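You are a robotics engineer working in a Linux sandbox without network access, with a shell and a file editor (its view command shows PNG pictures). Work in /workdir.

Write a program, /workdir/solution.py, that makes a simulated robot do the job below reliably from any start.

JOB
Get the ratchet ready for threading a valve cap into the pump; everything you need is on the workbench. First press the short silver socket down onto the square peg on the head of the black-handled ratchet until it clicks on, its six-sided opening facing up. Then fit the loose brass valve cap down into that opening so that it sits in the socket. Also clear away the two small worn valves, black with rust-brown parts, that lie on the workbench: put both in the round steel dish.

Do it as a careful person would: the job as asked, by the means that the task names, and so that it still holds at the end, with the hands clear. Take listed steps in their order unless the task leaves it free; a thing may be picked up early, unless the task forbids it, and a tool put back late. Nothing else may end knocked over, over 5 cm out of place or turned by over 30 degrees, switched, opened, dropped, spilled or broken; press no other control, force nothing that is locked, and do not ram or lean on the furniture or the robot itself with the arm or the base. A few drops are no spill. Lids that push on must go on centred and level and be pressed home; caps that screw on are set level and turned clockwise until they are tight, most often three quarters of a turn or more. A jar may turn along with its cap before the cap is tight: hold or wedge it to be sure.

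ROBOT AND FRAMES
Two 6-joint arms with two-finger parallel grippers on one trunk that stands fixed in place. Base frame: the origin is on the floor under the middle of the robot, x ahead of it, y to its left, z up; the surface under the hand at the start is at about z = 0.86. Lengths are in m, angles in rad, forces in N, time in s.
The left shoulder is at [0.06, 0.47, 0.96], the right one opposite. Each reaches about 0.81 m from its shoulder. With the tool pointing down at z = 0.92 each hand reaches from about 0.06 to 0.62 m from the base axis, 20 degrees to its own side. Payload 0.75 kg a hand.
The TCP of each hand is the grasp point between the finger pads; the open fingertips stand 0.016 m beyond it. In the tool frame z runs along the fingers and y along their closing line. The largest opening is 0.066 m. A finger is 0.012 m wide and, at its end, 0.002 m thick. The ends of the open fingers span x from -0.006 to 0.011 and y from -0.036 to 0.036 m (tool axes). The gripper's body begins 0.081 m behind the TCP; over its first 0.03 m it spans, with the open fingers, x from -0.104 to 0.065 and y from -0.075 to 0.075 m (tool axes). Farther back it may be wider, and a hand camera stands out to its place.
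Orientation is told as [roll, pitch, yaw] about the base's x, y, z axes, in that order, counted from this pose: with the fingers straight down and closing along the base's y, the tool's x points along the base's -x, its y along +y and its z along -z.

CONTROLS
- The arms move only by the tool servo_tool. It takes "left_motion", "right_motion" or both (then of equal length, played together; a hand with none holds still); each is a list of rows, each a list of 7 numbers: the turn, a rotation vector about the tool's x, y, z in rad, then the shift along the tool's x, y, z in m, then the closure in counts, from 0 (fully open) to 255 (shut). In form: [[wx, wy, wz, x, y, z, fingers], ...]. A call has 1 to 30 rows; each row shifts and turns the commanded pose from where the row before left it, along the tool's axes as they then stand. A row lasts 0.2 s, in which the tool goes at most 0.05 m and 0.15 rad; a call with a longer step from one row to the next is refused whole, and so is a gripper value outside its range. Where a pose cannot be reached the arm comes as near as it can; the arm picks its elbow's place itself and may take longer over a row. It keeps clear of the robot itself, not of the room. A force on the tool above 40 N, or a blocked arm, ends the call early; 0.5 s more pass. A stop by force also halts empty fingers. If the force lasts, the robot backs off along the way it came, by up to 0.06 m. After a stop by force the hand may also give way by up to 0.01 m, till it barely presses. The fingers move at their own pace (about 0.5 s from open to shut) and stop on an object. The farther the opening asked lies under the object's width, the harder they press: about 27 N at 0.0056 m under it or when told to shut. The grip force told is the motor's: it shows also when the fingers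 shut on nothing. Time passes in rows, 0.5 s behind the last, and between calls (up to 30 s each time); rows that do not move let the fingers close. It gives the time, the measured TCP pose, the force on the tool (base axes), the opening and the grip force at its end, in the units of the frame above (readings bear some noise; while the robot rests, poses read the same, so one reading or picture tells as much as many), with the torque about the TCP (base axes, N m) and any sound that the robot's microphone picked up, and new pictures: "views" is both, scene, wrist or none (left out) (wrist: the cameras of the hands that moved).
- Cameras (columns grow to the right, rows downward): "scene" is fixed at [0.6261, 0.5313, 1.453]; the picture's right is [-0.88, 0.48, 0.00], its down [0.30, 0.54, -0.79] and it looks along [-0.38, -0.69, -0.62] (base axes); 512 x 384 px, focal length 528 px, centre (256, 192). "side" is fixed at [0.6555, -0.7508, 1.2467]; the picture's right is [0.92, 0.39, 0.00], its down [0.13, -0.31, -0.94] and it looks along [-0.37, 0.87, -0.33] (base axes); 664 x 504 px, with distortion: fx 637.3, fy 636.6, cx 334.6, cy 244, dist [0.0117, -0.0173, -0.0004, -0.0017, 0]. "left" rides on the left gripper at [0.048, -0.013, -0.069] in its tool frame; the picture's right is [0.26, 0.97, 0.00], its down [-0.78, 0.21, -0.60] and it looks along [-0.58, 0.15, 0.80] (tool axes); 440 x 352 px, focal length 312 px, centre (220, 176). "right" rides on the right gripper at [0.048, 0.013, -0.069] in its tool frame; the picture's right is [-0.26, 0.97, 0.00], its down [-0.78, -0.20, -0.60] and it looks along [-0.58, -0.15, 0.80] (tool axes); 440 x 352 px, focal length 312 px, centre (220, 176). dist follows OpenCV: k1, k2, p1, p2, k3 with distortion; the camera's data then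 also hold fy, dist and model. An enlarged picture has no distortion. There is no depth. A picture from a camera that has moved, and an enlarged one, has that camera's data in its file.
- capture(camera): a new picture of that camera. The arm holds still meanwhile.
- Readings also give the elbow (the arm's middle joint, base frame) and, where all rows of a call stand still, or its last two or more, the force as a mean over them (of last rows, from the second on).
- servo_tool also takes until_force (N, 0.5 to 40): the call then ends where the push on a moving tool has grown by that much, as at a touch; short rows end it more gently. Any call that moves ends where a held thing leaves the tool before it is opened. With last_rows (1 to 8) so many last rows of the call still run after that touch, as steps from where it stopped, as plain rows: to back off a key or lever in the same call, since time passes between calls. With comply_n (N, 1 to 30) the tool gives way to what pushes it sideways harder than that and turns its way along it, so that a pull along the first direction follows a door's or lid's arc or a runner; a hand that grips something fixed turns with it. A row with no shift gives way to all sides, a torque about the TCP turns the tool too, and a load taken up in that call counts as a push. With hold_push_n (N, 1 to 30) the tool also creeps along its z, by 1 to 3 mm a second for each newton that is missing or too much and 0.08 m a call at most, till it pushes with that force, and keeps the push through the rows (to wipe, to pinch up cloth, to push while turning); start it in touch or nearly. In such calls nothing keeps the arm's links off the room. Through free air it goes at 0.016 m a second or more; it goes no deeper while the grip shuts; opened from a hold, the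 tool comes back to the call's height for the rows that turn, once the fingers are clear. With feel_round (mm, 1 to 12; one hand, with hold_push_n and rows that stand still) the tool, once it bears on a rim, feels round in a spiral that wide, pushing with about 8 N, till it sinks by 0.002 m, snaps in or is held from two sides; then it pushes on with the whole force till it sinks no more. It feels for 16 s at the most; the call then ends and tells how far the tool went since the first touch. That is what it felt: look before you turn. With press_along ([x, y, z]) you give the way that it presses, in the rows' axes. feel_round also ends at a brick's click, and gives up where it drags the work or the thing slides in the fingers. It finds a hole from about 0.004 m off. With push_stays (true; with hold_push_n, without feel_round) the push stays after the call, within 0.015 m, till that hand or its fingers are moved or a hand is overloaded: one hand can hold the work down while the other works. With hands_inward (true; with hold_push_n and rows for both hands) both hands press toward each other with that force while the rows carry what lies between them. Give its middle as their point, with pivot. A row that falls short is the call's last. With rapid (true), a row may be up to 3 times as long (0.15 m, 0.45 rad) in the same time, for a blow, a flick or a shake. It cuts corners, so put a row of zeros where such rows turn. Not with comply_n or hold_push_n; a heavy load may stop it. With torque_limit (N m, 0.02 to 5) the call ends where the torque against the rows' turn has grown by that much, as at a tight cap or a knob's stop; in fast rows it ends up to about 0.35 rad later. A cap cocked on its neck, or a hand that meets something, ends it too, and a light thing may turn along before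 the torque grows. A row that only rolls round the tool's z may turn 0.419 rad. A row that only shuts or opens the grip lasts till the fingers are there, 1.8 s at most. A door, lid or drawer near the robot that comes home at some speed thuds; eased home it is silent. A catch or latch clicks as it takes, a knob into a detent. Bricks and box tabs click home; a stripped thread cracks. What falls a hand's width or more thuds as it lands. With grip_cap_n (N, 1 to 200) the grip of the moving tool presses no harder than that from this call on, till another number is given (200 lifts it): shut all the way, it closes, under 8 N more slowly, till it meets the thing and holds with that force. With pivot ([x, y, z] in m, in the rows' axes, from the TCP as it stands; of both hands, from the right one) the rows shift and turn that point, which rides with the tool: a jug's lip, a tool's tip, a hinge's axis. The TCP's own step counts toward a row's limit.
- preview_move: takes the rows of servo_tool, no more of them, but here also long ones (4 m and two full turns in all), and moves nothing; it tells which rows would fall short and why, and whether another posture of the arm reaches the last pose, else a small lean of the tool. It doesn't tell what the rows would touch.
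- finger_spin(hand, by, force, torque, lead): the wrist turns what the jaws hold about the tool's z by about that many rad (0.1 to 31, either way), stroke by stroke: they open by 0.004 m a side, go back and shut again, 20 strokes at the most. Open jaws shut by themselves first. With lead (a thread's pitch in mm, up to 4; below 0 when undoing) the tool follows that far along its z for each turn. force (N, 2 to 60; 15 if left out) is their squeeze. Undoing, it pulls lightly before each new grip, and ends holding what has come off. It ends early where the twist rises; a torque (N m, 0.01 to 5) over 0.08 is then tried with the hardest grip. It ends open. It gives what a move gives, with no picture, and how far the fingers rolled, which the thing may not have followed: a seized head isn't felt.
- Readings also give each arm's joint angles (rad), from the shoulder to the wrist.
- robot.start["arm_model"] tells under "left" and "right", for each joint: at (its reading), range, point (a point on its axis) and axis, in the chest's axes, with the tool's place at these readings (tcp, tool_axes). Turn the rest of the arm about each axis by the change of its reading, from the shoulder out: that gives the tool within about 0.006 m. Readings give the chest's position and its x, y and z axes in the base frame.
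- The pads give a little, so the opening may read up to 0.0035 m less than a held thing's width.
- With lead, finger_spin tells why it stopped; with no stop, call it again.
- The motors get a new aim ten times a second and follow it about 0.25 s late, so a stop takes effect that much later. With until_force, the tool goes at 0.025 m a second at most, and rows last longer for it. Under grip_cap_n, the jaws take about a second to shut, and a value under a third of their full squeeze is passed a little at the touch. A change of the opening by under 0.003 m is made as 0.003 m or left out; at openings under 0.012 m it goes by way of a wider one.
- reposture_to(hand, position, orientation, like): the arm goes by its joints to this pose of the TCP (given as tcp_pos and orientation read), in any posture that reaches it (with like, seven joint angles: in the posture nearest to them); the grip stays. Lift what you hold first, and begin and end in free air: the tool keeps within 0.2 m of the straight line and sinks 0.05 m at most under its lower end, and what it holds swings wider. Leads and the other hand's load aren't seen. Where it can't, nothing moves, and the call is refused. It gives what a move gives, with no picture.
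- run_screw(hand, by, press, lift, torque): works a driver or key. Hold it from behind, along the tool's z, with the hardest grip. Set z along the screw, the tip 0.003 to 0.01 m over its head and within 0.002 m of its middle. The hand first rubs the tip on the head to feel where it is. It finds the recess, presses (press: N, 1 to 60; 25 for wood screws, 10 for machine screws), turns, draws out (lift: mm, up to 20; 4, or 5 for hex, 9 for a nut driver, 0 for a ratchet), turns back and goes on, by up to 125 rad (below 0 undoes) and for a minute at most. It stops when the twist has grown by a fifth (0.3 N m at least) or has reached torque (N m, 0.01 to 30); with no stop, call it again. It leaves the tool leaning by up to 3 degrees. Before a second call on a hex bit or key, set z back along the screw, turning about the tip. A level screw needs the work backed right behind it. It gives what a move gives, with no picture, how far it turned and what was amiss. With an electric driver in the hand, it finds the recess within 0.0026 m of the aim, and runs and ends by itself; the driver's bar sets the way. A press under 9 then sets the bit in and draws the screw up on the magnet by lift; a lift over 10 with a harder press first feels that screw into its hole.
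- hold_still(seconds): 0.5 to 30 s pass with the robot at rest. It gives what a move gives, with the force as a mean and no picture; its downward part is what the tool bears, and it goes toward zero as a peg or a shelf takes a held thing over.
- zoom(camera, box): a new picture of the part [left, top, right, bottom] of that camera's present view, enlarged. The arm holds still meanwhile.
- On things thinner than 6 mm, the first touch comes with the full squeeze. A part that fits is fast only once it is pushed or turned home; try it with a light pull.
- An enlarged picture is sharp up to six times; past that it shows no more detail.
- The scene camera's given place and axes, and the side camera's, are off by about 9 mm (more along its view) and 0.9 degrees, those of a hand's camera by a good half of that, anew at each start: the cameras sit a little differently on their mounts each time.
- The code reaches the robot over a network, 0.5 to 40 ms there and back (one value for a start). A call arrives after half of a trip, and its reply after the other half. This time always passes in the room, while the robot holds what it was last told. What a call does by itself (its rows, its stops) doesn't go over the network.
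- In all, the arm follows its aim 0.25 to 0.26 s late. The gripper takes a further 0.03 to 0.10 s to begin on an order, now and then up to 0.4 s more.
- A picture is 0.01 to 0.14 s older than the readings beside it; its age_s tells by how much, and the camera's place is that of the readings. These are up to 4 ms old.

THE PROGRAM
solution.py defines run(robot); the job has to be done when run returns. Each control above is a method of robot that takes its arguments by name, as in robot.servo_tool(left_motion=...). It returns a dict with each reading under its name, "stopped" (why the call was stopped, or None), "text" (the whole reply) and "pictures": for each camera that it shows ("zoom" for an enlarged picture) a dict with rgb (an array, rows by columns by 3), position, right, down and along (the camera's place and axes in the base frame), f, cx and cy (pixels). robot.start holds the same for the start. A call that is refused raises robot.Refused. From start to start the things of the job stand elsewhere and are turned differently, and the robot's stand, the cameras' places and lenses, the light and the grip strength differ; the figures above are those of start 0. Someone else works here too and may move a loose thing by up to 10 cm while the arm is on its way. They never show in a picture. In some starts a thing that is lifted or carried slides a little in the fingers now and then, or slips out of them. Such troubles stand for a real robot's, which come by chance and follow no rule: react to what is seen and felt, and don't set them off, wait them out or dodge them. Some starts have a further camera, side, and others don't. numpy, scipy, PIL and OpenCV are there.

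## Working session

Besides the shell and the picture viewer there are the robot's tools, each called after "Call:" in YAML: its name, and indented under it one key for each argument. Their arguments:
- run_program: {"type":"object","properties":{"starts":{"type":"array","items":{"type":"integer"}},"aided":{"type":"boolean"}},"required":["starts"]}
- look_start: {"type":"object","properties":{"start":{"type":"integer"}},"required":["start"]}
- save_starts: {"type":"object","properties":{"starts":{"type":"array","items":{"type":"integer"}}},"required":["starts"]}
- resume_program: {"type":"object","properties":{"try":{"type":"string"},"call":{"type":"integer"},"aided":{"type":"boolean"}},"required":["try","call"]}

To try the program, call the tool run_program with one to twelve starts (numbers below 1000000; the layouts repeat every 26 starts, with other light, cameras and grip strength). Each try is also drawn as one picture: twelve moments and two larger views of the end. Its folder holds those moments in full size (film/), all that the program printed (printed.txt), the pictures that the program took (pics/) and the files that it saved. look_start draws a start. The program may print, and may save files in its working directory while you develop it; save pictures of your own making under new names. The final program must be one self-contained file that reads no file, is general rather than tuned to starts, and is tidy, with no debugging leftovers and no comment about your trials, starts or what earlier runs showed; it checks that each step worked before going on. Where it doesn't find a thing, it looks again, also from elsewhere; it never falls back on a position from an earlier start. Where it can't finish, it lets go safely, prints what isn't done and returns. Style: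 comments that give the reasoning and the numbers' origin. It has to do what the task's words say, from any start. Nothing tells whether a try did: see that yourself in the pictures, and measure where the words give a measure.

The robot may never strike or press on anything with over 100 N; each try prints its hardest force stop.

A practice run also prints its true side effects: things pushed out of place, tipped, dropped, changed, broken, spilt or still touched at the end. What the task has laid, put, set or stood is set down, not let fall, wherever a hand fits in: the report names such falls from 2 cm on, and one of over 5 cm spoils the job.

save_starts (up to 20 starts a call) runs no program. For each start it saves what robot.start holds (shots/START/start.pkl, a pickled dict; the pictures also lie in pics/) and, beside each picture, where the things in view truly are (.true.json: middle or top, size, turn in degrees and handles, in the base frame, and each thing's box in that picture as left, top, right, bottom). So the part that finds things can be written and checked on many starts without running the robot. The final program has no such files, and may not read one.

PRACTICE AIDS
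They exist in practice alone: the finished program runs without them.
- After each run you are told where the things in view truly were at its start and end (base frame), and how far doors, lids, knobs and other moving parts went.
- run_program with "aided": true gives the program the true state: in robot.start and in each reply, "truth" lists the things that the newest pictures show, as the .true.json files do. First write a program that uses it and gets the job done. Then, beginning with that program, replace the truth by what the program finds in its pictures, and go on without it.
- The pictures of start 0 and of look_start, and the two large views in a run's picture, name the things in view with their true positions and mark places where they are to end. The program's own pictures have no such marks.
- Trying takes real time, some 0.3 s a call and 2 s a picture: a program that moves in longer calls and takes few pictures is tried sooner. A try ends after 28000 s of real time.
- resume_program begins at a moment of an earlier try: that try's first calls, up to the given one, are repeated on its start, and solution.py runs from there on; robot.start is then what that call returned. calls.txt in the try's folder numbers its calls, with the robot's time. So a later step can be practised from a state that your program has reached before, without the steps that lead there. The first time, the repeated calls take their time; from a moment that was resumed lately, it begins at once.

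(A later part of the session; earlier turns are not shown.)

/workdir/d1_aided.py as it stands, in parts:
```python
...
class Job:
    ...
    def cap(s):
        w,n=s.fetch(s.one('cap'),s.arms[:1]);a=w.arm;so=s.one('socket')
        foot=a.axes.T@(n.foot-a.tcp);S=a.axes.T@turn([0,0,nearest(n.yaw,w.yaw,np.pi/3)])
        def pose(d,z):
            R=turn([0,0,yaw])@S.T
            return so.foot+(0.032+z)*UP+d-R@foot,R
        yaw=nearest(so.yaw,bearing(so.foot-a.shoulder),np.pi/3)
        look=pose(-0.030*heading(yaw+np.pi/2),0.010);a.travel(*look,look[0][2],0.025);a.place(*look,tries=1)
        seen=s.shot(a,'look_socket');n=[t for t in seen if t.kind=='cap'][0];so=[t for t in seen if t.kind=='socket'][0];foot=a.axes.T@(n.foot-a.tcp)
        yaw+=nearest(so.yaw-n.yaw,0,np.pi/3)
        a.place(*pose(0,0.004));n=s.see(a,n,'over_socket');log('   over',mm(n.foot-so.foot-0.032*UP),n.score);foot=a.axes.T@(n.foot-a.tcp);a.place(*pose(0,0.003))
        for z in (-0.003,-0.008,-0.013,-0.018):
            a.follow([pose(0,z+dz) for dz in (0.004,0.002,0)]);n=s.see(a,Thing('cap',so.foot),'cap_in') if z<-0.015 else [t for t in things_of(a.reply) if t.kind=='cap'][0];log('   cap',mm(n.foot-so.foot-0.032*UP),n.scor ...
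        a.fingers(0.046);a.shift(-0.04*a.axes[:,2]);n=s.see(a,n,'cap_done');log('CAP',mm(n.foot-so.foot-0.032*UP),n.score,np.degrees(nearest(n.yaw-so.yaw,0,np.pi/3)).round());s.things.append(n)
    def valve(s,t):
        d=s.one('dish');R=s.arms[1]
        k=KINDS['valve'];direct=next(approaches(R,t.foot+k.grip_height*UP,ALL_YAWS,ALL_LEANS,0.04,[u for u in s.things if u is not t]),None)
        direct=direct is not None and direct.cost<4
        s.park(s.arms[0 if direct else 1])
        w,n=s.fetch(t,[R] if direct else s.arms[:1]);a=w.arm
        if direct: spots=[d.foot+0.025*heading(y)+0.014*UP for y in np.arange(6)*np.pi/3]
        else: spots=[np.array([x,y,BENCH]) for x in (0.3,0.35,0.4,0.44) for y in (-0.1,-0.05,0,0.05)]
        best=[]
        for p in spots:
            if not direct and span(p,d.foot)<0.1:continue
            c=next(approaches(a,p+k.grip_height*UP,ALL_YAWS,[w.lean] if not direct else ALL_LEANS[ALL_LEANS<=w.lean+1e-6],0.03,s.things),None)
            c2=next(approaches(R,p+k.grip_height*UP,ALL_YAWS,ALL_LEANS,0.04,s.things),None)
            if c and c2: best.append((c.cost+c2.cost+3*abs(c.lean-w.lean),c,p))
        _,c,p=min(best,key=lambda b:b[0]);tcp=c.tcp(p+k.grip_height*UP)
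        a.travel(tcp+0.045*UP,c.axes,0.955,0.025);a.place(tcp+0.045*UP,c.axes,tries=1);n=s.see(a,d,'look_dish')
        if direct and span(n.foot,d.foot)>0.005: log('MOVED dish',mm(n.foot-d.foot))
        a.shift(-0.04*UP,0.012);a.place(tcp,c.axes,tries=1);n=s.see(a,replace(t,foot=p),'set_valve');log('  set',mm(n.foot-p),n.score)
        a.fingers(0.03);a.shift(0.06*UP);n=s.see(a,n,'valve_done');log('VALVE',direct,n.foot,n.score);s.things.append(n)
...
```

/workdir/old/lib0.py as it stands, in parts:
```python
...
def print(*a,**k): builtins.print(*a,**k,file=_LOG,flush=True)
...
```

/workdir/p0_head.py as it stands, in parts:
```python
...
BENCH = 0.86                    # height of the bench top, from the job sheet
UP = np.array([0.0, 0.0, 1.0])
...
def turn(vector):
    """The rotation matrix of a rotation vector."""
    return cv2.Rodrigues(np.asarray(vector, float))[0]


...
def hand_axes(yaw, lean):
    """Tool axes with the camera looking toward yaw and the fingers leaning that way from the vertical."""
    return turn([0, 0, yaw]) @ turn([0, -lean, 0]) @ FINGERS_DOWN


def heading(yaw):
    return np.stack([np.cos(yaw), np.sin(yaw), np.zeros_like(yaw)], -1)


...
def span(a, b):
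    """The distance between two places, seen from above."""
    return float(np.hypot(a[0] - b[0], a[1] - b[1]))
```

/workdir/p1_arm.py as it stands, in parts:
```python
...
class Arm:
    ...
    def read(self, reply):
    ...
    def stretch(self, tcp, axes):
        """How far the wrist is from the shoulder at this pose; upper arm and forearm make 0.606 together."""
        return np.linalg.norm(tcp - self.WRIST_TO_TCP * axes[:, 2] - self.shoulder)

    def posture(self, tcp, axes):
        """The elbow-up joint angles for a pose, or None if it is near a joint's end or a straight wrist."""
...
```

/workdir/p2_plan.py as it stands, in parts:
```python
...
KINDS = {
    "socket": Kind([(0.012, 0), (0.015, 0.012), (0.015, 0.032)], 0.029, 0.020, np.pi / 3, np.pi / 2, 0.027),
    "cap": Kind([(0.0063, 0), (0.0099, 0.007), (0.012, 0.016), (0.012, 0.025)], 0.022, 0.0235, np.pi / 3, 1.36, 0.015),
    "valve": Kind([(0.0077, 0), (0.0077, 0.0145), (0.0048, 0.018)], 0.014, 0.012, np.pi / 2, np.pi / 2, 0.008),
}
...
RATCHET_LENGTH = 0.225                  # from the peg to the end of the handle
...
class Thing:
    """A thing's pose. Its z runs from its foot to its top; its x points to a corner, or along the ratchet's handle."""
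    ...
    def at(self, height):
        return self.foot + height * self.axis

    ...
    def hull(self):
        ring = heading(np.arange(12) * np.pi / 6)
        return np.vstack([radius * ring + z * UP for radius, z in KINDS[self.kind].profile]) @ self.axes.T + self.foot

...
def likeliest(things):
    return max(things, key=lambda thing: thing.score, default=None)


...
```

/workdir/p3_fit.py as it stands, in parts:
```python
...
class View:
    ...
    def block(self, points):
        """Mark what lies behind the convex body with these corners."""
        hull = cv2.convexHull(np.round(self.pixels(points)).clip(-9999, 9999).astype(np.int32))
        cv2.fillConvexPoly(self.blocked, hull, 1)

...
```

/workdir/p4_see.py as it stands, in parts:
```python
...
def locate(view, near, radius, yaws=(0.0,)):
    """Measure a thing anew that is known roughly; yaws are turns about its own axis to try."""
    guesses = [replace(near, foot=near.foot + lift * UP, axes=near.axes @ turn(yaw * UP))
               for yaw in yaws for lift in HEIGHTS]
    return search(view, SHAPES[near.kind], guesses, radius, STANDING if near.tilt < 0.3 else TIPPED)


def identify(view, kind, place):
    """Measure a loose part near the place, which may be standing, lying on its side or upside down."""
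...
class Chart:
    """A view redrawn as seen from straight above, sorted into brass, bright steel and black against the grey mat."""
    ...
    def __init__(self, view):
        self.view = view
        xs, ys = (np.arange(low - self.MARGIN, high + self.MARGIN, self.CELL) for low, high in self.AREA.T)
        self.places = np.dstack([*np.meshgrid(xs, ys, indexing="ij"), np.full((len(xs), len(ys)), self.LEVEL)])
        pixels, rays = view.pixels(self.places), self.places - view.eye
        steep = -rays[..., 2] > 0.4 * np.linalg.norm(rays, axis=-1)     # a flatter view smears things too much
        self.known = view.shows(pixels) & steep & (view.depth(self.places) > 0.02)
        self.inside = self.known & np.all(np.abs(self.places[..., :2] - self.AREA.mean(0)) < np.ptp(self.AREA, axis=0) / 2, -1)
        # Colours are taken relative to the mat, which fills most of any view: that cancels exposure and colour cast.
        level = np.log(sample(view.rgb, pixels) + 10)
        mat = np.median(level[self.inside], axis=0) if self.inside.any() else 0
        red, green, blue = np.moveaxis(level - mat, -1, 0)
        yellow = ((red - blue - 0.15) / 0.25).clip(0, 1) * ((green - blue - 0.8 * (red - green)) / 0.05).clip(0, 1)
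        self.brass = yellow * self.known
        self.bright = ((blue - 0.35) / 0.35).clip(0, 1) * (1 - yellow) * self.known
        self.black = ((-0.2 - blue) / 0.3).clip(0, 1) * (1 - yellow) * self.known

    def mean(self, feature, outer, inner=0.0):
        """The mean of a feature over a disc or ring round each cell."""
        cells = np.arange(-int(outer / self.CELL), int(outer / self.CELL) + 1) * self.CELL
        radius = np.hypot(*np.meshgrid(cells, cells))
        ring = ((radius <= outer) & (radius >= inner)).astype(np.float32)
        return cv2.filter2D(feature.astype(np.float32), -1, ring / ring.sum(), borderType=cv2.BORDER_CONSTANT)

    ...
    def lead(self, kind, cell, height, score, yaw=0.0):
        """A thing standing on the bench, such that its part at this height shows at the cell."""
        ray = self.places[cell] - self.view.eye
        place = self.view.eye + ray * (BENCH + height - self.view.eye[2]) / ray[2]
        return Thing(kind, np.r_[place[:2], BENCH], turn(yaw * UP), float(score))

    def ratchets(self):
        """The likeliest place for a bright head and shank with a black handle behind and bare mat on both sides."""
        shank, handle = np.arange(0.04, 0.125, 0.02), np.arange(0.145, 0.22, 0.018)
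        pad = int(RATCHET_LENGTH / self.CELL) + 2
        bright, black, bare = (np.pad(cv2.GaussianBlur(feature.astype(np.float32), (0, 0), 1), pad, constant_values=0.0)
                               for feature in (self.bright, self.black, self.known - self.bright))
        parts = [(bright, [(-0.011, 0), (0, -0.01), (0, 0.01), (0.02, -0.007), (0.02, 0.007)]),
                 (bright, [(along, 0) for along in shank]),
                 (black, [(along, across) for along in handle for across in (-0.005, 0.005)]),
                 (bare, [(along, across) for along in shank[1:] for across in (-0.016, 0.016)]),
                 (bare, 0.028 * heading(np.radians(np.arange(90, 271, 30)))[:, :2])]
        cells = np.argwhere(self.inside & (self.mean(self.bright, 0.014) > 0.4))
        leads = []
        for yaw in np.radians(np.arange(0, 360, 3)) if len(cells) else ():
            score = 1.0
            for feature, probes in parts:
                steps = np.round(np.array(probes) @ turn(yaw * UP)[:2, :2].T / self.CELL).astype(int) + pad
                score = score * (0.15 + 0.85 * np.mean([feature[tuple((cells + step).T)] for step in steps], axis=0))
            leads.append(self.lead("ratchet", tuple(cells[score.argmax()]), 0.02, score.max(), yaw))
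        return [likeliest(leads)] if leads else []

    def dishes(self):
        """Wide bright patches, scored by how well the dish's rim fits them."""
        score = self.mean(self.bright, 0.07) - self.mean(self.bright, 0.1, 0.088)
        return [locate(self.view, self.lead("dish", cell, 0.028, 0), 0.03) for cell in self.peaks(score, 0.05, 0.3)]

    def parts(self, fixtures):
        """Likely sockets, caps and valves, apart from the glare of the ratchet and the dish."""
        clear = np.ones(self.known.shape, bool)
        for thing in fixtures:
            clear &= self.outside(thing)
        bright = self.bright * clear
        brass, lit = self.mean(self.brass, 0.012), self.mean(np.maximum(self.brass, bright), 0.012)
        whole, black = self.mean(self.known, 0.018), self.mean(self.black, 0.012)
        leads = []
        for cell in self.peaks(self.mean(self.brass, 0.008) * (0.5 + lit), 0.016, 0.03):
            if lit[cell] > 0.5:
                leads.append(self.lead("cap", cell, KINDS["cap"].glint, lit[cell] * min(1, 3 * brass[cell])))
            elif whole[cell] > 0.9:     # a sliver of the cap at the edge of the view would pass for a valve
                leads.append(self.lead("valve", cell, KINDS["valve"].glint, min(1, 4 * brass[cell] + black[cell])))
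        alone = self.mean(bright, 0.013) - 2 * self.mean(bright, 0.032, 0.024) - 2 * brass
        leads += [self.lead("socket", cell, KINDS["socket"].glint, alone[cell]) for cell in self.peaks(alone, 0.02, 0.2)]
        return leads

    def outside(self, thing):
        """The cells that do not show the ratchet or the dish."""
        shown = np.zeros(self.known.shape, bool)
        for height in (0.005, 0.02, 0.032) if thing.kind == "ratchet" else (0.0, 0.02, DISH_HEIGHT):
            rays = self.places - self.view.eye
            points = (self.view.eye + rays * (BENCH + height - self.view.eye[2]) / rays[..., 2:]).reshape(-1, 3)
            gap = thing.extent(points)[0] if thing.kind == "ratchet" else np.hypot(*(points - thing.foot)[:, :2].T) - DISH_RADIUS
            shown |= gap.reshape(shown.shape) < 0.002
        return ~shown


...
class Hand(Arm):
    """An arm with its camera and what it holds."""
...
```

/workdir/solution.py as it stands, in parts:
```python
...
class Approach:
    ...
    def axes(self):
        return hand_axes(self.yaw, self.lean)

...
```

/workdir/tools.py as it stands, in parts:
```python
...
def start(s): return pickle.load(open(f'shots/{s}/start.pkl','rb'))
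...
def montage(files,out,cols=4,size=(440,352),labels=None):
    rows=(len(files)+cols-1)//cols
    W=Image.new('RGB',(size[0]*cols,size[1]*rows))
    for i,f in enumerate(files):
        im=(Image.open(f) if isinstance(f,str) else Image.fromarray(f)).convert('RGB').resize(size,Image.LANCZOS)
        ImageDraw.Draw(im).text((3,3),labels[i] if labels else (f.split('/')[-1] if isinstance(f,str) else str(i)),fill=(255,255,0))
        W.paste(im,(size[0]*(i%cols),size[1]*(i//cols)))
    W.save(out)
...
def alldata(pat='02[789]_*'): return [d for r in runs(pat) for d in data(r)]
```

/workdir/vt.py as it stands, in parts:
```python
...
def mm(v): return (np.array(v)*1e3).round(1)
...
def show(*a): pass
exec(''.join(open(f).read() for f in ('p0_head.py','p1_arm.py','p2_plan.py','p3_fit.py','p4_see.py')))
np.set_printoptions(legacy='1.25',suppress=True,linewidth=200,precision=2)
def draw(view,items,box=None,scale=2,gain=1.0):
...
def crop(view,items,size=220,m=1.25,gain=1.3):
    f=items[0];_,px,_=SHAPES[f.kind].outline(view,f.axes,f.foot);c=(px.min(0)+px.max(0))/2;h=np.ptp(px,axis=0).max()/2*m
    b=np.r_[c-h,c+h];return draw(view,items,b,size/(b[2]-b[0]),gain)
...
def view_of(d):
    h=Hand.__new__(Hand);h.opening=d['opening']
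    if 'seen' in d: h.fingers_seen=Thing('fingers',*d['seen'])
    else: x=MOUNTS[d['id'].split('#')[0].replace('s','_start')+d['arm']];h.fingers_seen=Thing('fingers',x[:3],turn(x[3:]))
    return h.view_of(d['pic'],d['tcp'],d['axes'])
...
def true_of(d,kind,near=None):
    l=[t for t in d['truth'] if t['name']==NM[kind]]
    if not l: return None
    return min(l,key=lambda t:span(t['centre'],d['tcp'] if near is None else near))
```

View /workdir/m.png

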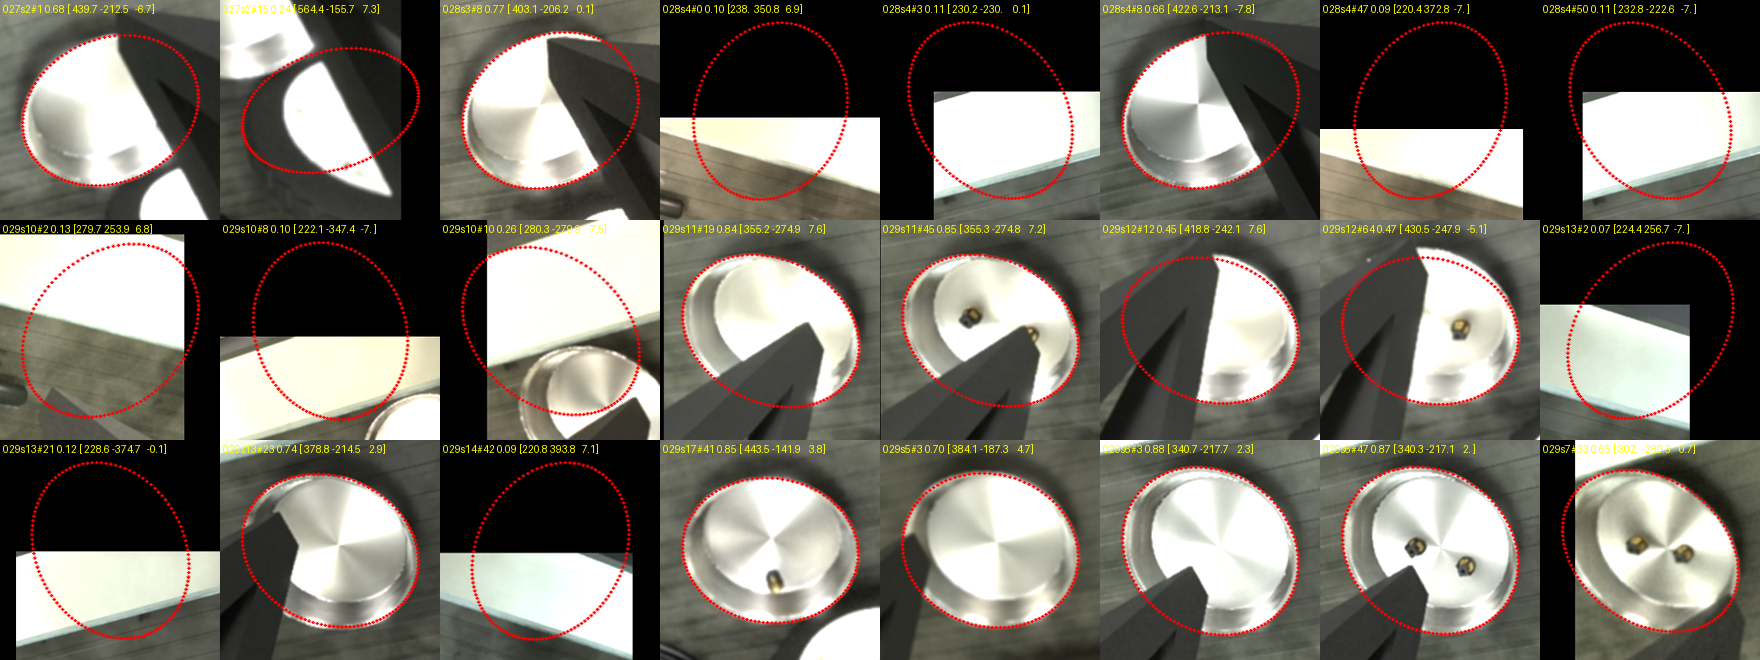

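```bash
cd /workdir && python - <<'E'
s=open('p4_see.py').read()
a=s.index("        alone = self.mean(bright, 0.013)");b=s.index("    def outside(self")
s=s[:a]+'''        patches = cv2.morphologyEx((bright > 0.4).astype(np.uint8), cv2.MORPH_CLOSE, np.ones((3, 3), np.uint8))
        for patch in cv2.findContours(patches, cv2.RETR_EXTERNAL, cv2.CHAIN_APPROX_SIMPLE)[0]:
            (column, row), sides, _ = cv2.minAreaRect(patch)
            cell = round(row), round(column)
            if 0.014 < min(sides) * self.CELL and max(sides) * self.CELL < 0.052 and self.inside[cell]:
                fill = min(1, cv2.contourArea(patch) * self.CELL ** 2 / (np.pi * 0.013 ** 2))
                leads.append(self.lead("socket", cell, KINDS["socket"].glint, fill * whole[cell] ** 4 - 3 * brass[cell]))
        return [lead for lead in leads if lead.score > 0.1]

'''+s[b:]
s=s.replace('''        self.brass = yellow * self.known
''','''        self.brass = yellow * self.known
        self.rg=red-green #D
''')
s=s.replace('''            if lit[cell] > 0.5:
''','''            HUE.append((self.places[cell],self.mean(self.brass*self.rg,0.012)[cell]/brass[cell],lit[cell])) #D
            if lit[cell] > 0.5:
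''')
s=s.replace("(bare, 0.028 * heading(np.radians(np.arange(90, 271, 30)))[:, :2])]","(bare, 0.028 * heading(np.radians(np.arange(90, 271, 30)))[:, :2])]\n        self.P=parts #D")
open('p4_see.py','w').write(s)
E
cat > t_sv.py <<'E'
exec(open('vt.py').read())
import time
HUE=[]
D=[d for d in alldata() if d['tag']=='survey'];t0=time.time();R={};Q={}
for d in D:
    c=Chart(view_of(d));rs=c.ratchets();ds=c.dishes();fx=[r for r in rs if r.score>0.3]+[x for x in ds if x.score>0.4]
    for x in rs+ds+c.parts(fx):
        t=true_of(d,x.kind,x.foot);e=span(x.foot,t['centre']) if t else 9
        R.setdefault((x.kind,e<0.045),[]).append((x.score,e,*x.foot[:2]))
        if x.kind=='ratchet' and x.score>0.25:
            ray=x.foot+.02*UP-c.view.eye;p=c.view.eye+ray*(c.LEVEL-c.view.eye[2])/ray[2];cell=np.round((p-c.places[0,0])[:2]/c.CELL).astype(int);pad=int(RATCHET_LENGTH/c.CELL)+2
            Q.setdefault(e<0.045,[]).append([np.mean([f[tuple(cell+s)] for s in np.round(np.array(pr)@x.axes[:2,:2].T/c.CELL).astype(int)+pad]) for f,pr in c.P]+[np.degrees(x.yaw),e*1e3])
for k in sorted(R):
    v=np.array(R[k]);print(k,len(v),'score',np.percentile(v[:,0],[0,5,25,50,75,95,100]),'err',np.percentile(v[:,1],[50,90,100])*1e3 if k[1] else '')
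    if not k[1] and k[0]=='socket': print('    ',[tuple(x) for x in v[v[:,0]>.4][:12,[0,2,3]].round(2).tolist()])
for k in Q: print(k,len(Q[k]),'\n',np.percentile(Q[k],[0,10,50,90,100],axis=0))
for nm,k in (('screwdriver',lambda p,l:p[1]>0.35),('small',lambda p,l:p[1]<.32 and l<.5),('big',lambda p,l:p[1]<.32 and l>.5)): print(nm,np.percentile([h for p,h,l in HUE if k(p,l)],[0,5,25,50,75,95,100]))
E
python t_sv.py
```

```text
('cap', False) 13 score [0.1  0.19 0.32 0.61 0.78 0.99 1.  ] err 
('cap', True) 46 score [0.35 0.37 0.73 0.82 0.95 0.99 1.  ] err [16.07 29.94 42.28]
('dish', False) 37 score [0.07 0.07 0.1  0.11 0.16 0.25 0.43] err 
('dish', True) 63 score [0.43 0.48 0.69 0.8  0.86 0.88 0.89] err [17.43 24.4  32.97]
('ratchet', False) 113 score [0.01 0.03 0.08 0.18 0.27 0.33 0.36] err 
('ratchet', True) 37 score [0.09 0.1  0.4  0.46 0.53 0.56 0.61] err [15.41 28.05 36.7 ]
('socket', False) 15 score [0.12 0.12 0.16 0.26 0.41 0.81 1.  ] err 
     [(0.42, 0.28, 0.18), (0.51, 0.35, -0.06), (1.0, 0.36, -0.37), (0.73, 0.36, 0.14)]
('socket', True) 36 score [0.58 0.92 1.   1.   1.   1.   1.  ] err [14.66 26.3  33.92]
('valve', False) 30 score [0.17 0.36 0.78 1.   1.   1.   1.  ] err 
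('valve', True) 91 score [0.13 0.38 0.73 0.96 1.   1.   1.  ] err [15.65 27.06 38.32]
False 36 
 [[  0.68   0.34   0.75   0.39   0.54   3.   199.22]
 [  0.79   0.41   0.77   0.47   0.56  15.   235.99]
 [  0.97   0.57   0.99   0.7    0.65  78.   299.07]
 [  0.99   0.86   1.     0.87   0.87  85.5  345.55]
 [  1.     0.95   1.     0.87   0.92  96.   353.27]]
True 32 
 [[ 0.61  0.85  0.33  0.97  0.7  84.    4.23]
 [ 0.8   0.91  0.41  1.    0.81 87.    8.81]
 [ 0.95  0.96  0.51  1.    0.98 90.   13.91]
 [ 0.99  0.98  0.56  1.    1.   95.7  24.53]
 [ 1.    0.99  0.6   1.    1.   99.   29.92]]
screwdriver [-0.    0.01  0.01  0.02  0.03  0.03  0.04]
small [0.06 0.09 0.12 0.13 0.13 0.14 0.17]
big [0.06 0.08 0.1  0.12 0.14 0.18 0.18]
```

```bash
cd /workdir && python - <<'E'
s=open('p4_see.py').read()
s=s.replace("        self.rg=red-green #D\n","        self.warmth = self.brass * (red - green)    # brass is about 0.12 redder than it is green, yellow plastic 0.02\n")
s=s.replace("\n        self.P=parts #D","")
a=s.index("        pad = int(RATCHET_LENGTH");b=s.index("    def dishes(self")
s=s[:a]+'''        pad = int(RATCHET_LENGTH / self.CELL) + 2
        # Half of the handle is gloss, so half black counts in full.
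        bright, black, bare = (np.pad(cv2.GaussianBlur(feature.astype(np.float32), (0, 0), 1), pad)
                               for feature in (self.bright, 0.4 + 1.2 * self.black, self.known - self.bright))
        parts = [(bright, 1, [(-0.011, 0), (0, -0.01), (0, 0.01), (0.02, -0.007), (0.02, 0.007)]),
                 (bare, 1, 0.028 * heading(np.radians(np.arange(90, 271, 30)))[:, :2]),
                 (bright, 3, [(along, 0) for along in shank]),
                 (bare, 3, [(along, across) for along in shank[1:] for across in (-0.016, 0.016)]),
                 (black, 1, [(along, across) for along in handle for across in (-0.005, 0.005)])]
        cells = np.argwhere(self.inside & (self.mean(self.bright, 0.014) > 0.4))
        leads = []
        for yaw in np.radians(np.arange(0, 360, 3)) if len(cells) else ():
            score = 1.0
            for feature, power, probes in parts:
                steps = np.round(np.array(probes) @ turn(yaw * UP)[:2, :2].T / self.CELL).astype(int) + pad
                score *= np.mean([feature[tuple((cells + step).T)] for step in steps], axis=0).clip(0, 1) ** power
            leads.append(self.lead("ratchet", tuple(cells[score.argmax()]), 0.02, score.max(), yaw))
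        return [likeliest(leads)] if leads else []

'''+s[b:]
a=s.index("            HUE.append");b=s.index("        patches = cv2")
s=s[:a]+'''            hue = np.clip((warmth[cell] / brass[cell] - 0.03) / 0.04, 0, 1)
            if lit[cell] > 0.5:
                leads.append(self.lead("cap", cell, KINDS["cap"].glint, hue * lit[cell] * min(1, 3 * brass[cell])))
            elif whole[cell] > 0.9:     # a sliver of the cap at the edge of the view would pass for a valve
                leads.append(self.lead("valve", cell, KINDS["valve"].glint, hue * min(1, 4 * brass[cell] + black[cell])))
'''+s[b:]
s=s.replace("        whole, black = self.mean(self.known, 0.018), self.mean(self.black, 0.012)\n","        whole, black, warmth = self.mean(self.known, 0.018), self.mean(self.black, 0.012), self.mean(self.warmth, 0.012)\n")
open('p4_see.py','w').write(s)
s=open('t_sv.py').read()
s=s[:s.index("        if x.kind=='ratchet' and")]+s[s.index("for k in sorted(R)"):s.index("for k in Q")]
open('t_sv.py','w').write(s.replace("k[0]=='socket'","k[0] in KINDS"))
E
python t_sv.py; cat > t_cov.py <<'E'
exec(open('vt.py').read())
class R: start=start(0)
tot=0;ims=[]
for n in ('left','right'):
    h=Hand(R,n);h.fingers_seen=Thing('f',np.zeros(3));p0=R.start['pictures'][n]
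    for x,y,yaw in ((0.27,0.29,0),(0.27,0.12,0),(0.36,0.21,-75)):
        A=hand_axes(-h.mirror*np.radians(yaw),-0.1);t=np.array([x,-h.mirror*y,1.13]);Rr=A@h.axes.T
        p=dict(p0);p['position']=t+Rr@(p0['position']-h.tcp)
        for k in ('right','down','along'):p[k]=Rr@p0[k]
        c=Chart(h.view_of(p,t,A));m=c.mean(c.known,0.02)>0.99;tot=tot+m;print(n,round(h.stretch(t,A),3),h.posture(t,A))
        ims.append((m*200).astype(np.uint8)[::-1,::-1])
ims.append((tot*60).clip(0,255).astype(np.uint8)[::-1,::-1])
for r in range(15,190,12): print('%.2f'%c.places[r,0,0],''.join(str(v) for v in tot[r,15:-15:5][::-1]))
E
python t_cov.py
```

```text
('cap', False) 2 score [0.1  0.11 0.13 0.16 0.19 0.21 0.22] err 
     []
('cap', True) 46 score [0.35 0.37 0.73 0.82 0.95 0.99 1.  ] err [16.07 29.94 42.28]
('dish', False) 37 score [0.07 0.07 0.1  0.11 0.16 0.25 0.43] err 
('dish', True) 63 score [0.43 0.48 0.69 0.8  0.86 0.88 0.89] err [17.43 24.4  32.97]
('ratchet', False) 94 score [0.   0.   0.   0.03 0.05 0.07 0.1 ] err 
('ratchet', True) 56 score [0.04 0.05 0.19 0.6  0.82 0.89 0.93] err [17.89 26.91 39.19]
('socket', False) 15 score [0.12 0.12 0.16 0.26 0.41 0.81 1.  ] err 
     [(0.42, 0.28, 0.18), (0.51, 0.35, -0.06), (1.0, 0.36, -0.37), (0.73, 0.36, 0.14)]
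('socket', True) 36 score [0.58 0.92 1.   1.   1.   1.   1.  ] err [14.66 26.3  33.92]
('valve', False) 5 score [0.15 0.16 0.2  0.36 0.54 0.6  0.61] err 
     [(0.54, 0.36, 0.15), (0.61, 0.37, 0.22)]
('valve', True) 91 score [0.13 0.38 0.73 0.96 1.   1.   1.  ] err [15.65 27.06 38.32]
left 0.47 [ 0.66 -0.2   1.56  0.06  1.86  0.68]
left 0.558 [0.99 0.26 1.   0.09 1.94 1.02]
left 0.554 [ 0.74  0.23  1.03 -0.06  1.96 -0.59]
right 0.471 [ 0.66 -0.2   1.56  0.06  1.86  0.68]
right 0.558 [0.99 0.26 1.   0.09 1.94 1.02]
right 0.554 [ 0.74  0.24  1.03 -0.06  1.96 -0.59]
0.24 111111000111111111111110001111110000000000000000000111111000111111111111110001111111
0.26 111111122222222111111111122222210000000000000000000112222211111111112222222211111111
0.29 111113322222222222222223222221111111111110111111111111222223222222222222222222111111
0.31 111233333333333333333344444433111111222222222221111114444444433333333333333333321111
0.34 112233333333323333334334444444333333443344433443333334444444334333333233333333322111
0.36 222212222222222233333333333334333333322222222233333334333333333333322222222222122221
0.38 111111122222222233433333333333333333222222222223333333333333333343322222222211111111
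0.41 111111112222222344443333333333333333322222222233333333333333333444432222222111111111
0.43 111111111222223444444333333333333333332222222333333333333333334444443222221111111111
0.46 111111111122334444444433333333333333333222222333333333333333334444444332211111111111
0.48 111111111112444444444433333333333333333222223333333333333333344444444442111111111111
0.50 111111111223344444444443333333333333333322233333333333333333444444444433221111111111
0.53 111111112233334444444443222222333333333332333333333332222223444444444333322111111111
0.55 111111222222333444444443322222223333333334333333333222222233444444443332222221111111
0.58 111112222222223334444443332222222233333334433333322222222233444444333222222222111111
```

```bash
cd /workdir && cat > t_id.py <<'E'
exec(open('vt.py').read())
import time
D=alldata();R={};ims=[];lab=[];t0=time.time();n=0
for d in D:
    tag=d['tag']
    if tag.startswith(('hover_','lying_')):
        v=view_of(d);kind=tag.split('_')[1];t=true_of(d,kind);here=t is not None and span(t['centre'],d['tcp'])<0.05
        if kind=='valve' and n%3: n+=1;continue
        n+=1
        place=np.r_[t['centre'][:2],BENCH] if here else np.r_[(d['tcp']+0.045*d['axes'][:,2])[:2],BENCH]
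        c=Chart(v);L=[x for x in c.parts([]) if span(x.foot,place)<0.025]
        if here: R.setdefault('chart '+kind,[]).append(max([x.score for x in L if x.kind==kind],default=0))
        for k in KINDS:
            f=identify(v,k,place);R.setdefault('%s on %s'%(k,kind if here else 'none'),[]).append(f.score)
            if k==kind and here and (t['tilt']>5 or f.tilt>0.2): ims.append(crop(v,[f]));lab.append('%s %.2f %.0f/%d'%(d['id'],f.score,np.degrees(f.tilt),t['tilt']))
    if tag=='look_dish':
        t=true_of(d,'dish')
        if t and span(t['centre'],d['tcp'])<0.05:
            v=view_of(d);f=locate(v,Thing('dish',np.r_[t['centre'][:2],BENCH]),0.02);R.setdefault('dish',[]).append(f.score)
            if len(R['dish'])%5==0: ims.append(draw(v,[f],scale=1));lab.append('%.2f %s'%(f.score,mm(f.foot-np.r_[t['centre'][:2],BENCH])))
    if tag in('seated','cap_done'):
        v=view_of(d);t=true_of(d,'socket');p=np.r_[t['centre'][:2],BENCH]
        fs=[locate(v,Thing(k,p+z*UP),0.03,KINDS[k].period*np.arange(4)/4 if k in KINDS else np.arange(6)*np.pi/12) for k,z in (('peg',0),('socket',.022),('cap',.0365))]
        for f in fs: R.setdefault('%s in %s'%(f.kind,tag),[]).append(f.score)
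        if tag=='cap_done':
            v.block(fs[2].hull());g=locate(v,Thing('socket',fs[2].at(-.0145),fs[2].axes),0.004);R.setdefault('socket under cap',[]).append(g.score)
            tc=true_of(d,'cap');ims.append(crop(v,[g,fs[2]],m=1.5));lab.append('%.2f %.2f t%.0f/%d\n%s %s'%(fs[2].score,g.score,np.degrees(fs[2].tilt),tc['tilt'],mm(fs[2].middle-g.middle),mm(np.array(tc['centre'])-t['centre'])))
for k in sorted(R): print('%-20s'%k,len(R[k]),np.percentile(R[k],[0,10,50,90,100]))
print(time.time()-t0)
montage(ims[:24],'m.png',8,(220,220),lab)
E
python t_id.py
```

```text
cap in cap_done      10 [0.35 0.36 0.52 0.6  0.61]
cap in seated        13 [0.31 0.32 0.35 0.4  0.41]
cap on cap           14 [0.57 0.64 0.68 0.71 0.73]
cap on none          8 [0.2  0.21 0.25 0.27 0.28]
cap on socket        17 [0.28 0.28 0.34 0.36 0.38]
cap on valve         12 [0.3  0.31 0.35 0.39 0.39]
chart cap            14 [0.38 0.6  0.93 0.98 1.  ]
chart socket         17 [1. 1. 1. 1. 1.]
chart valve          12 [0.98 1.   1.   1.   1.  ]
dish                 23 [0.   0.   0.22 0.36 0.43]
peg in cap_done      10 [0.31 0.32 0.36 0.42 0.5 ]
peg in seated        13 [0.3  0.33 0.38 0.52 0.54]
socket in cap_done   10 [0.36 0.4  0.45 0.5  0.56]
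socket in seated     13 [0.47 0.5  0.58 0.64 0.71]
socket on cap        14 [0.35 0.41 0.45 0.5  0.52]
socket on none       8 [0.21 0.23 0.27 0.38 0.49]
socket on socket     17 [0.42 0.44 0.53 0.57 0.58]
socket on valve      12 [0.3  0.3  0.36 0.45 0.52]
socket under cap     10 [0.   0.15 0.35 0.39 0.44]
valve on cap         14 [0.47 0.48 0.53 0.57 0.59]
valve on none        8 [0.2  0.21 0.26 0.29 0.29]
valve on socket      17 [0.34 0.36 0.42 0.47 0.49]
valve on valve       12 [0.61 0.62 0.65 0.74 0.78]
117.09171056747437
```

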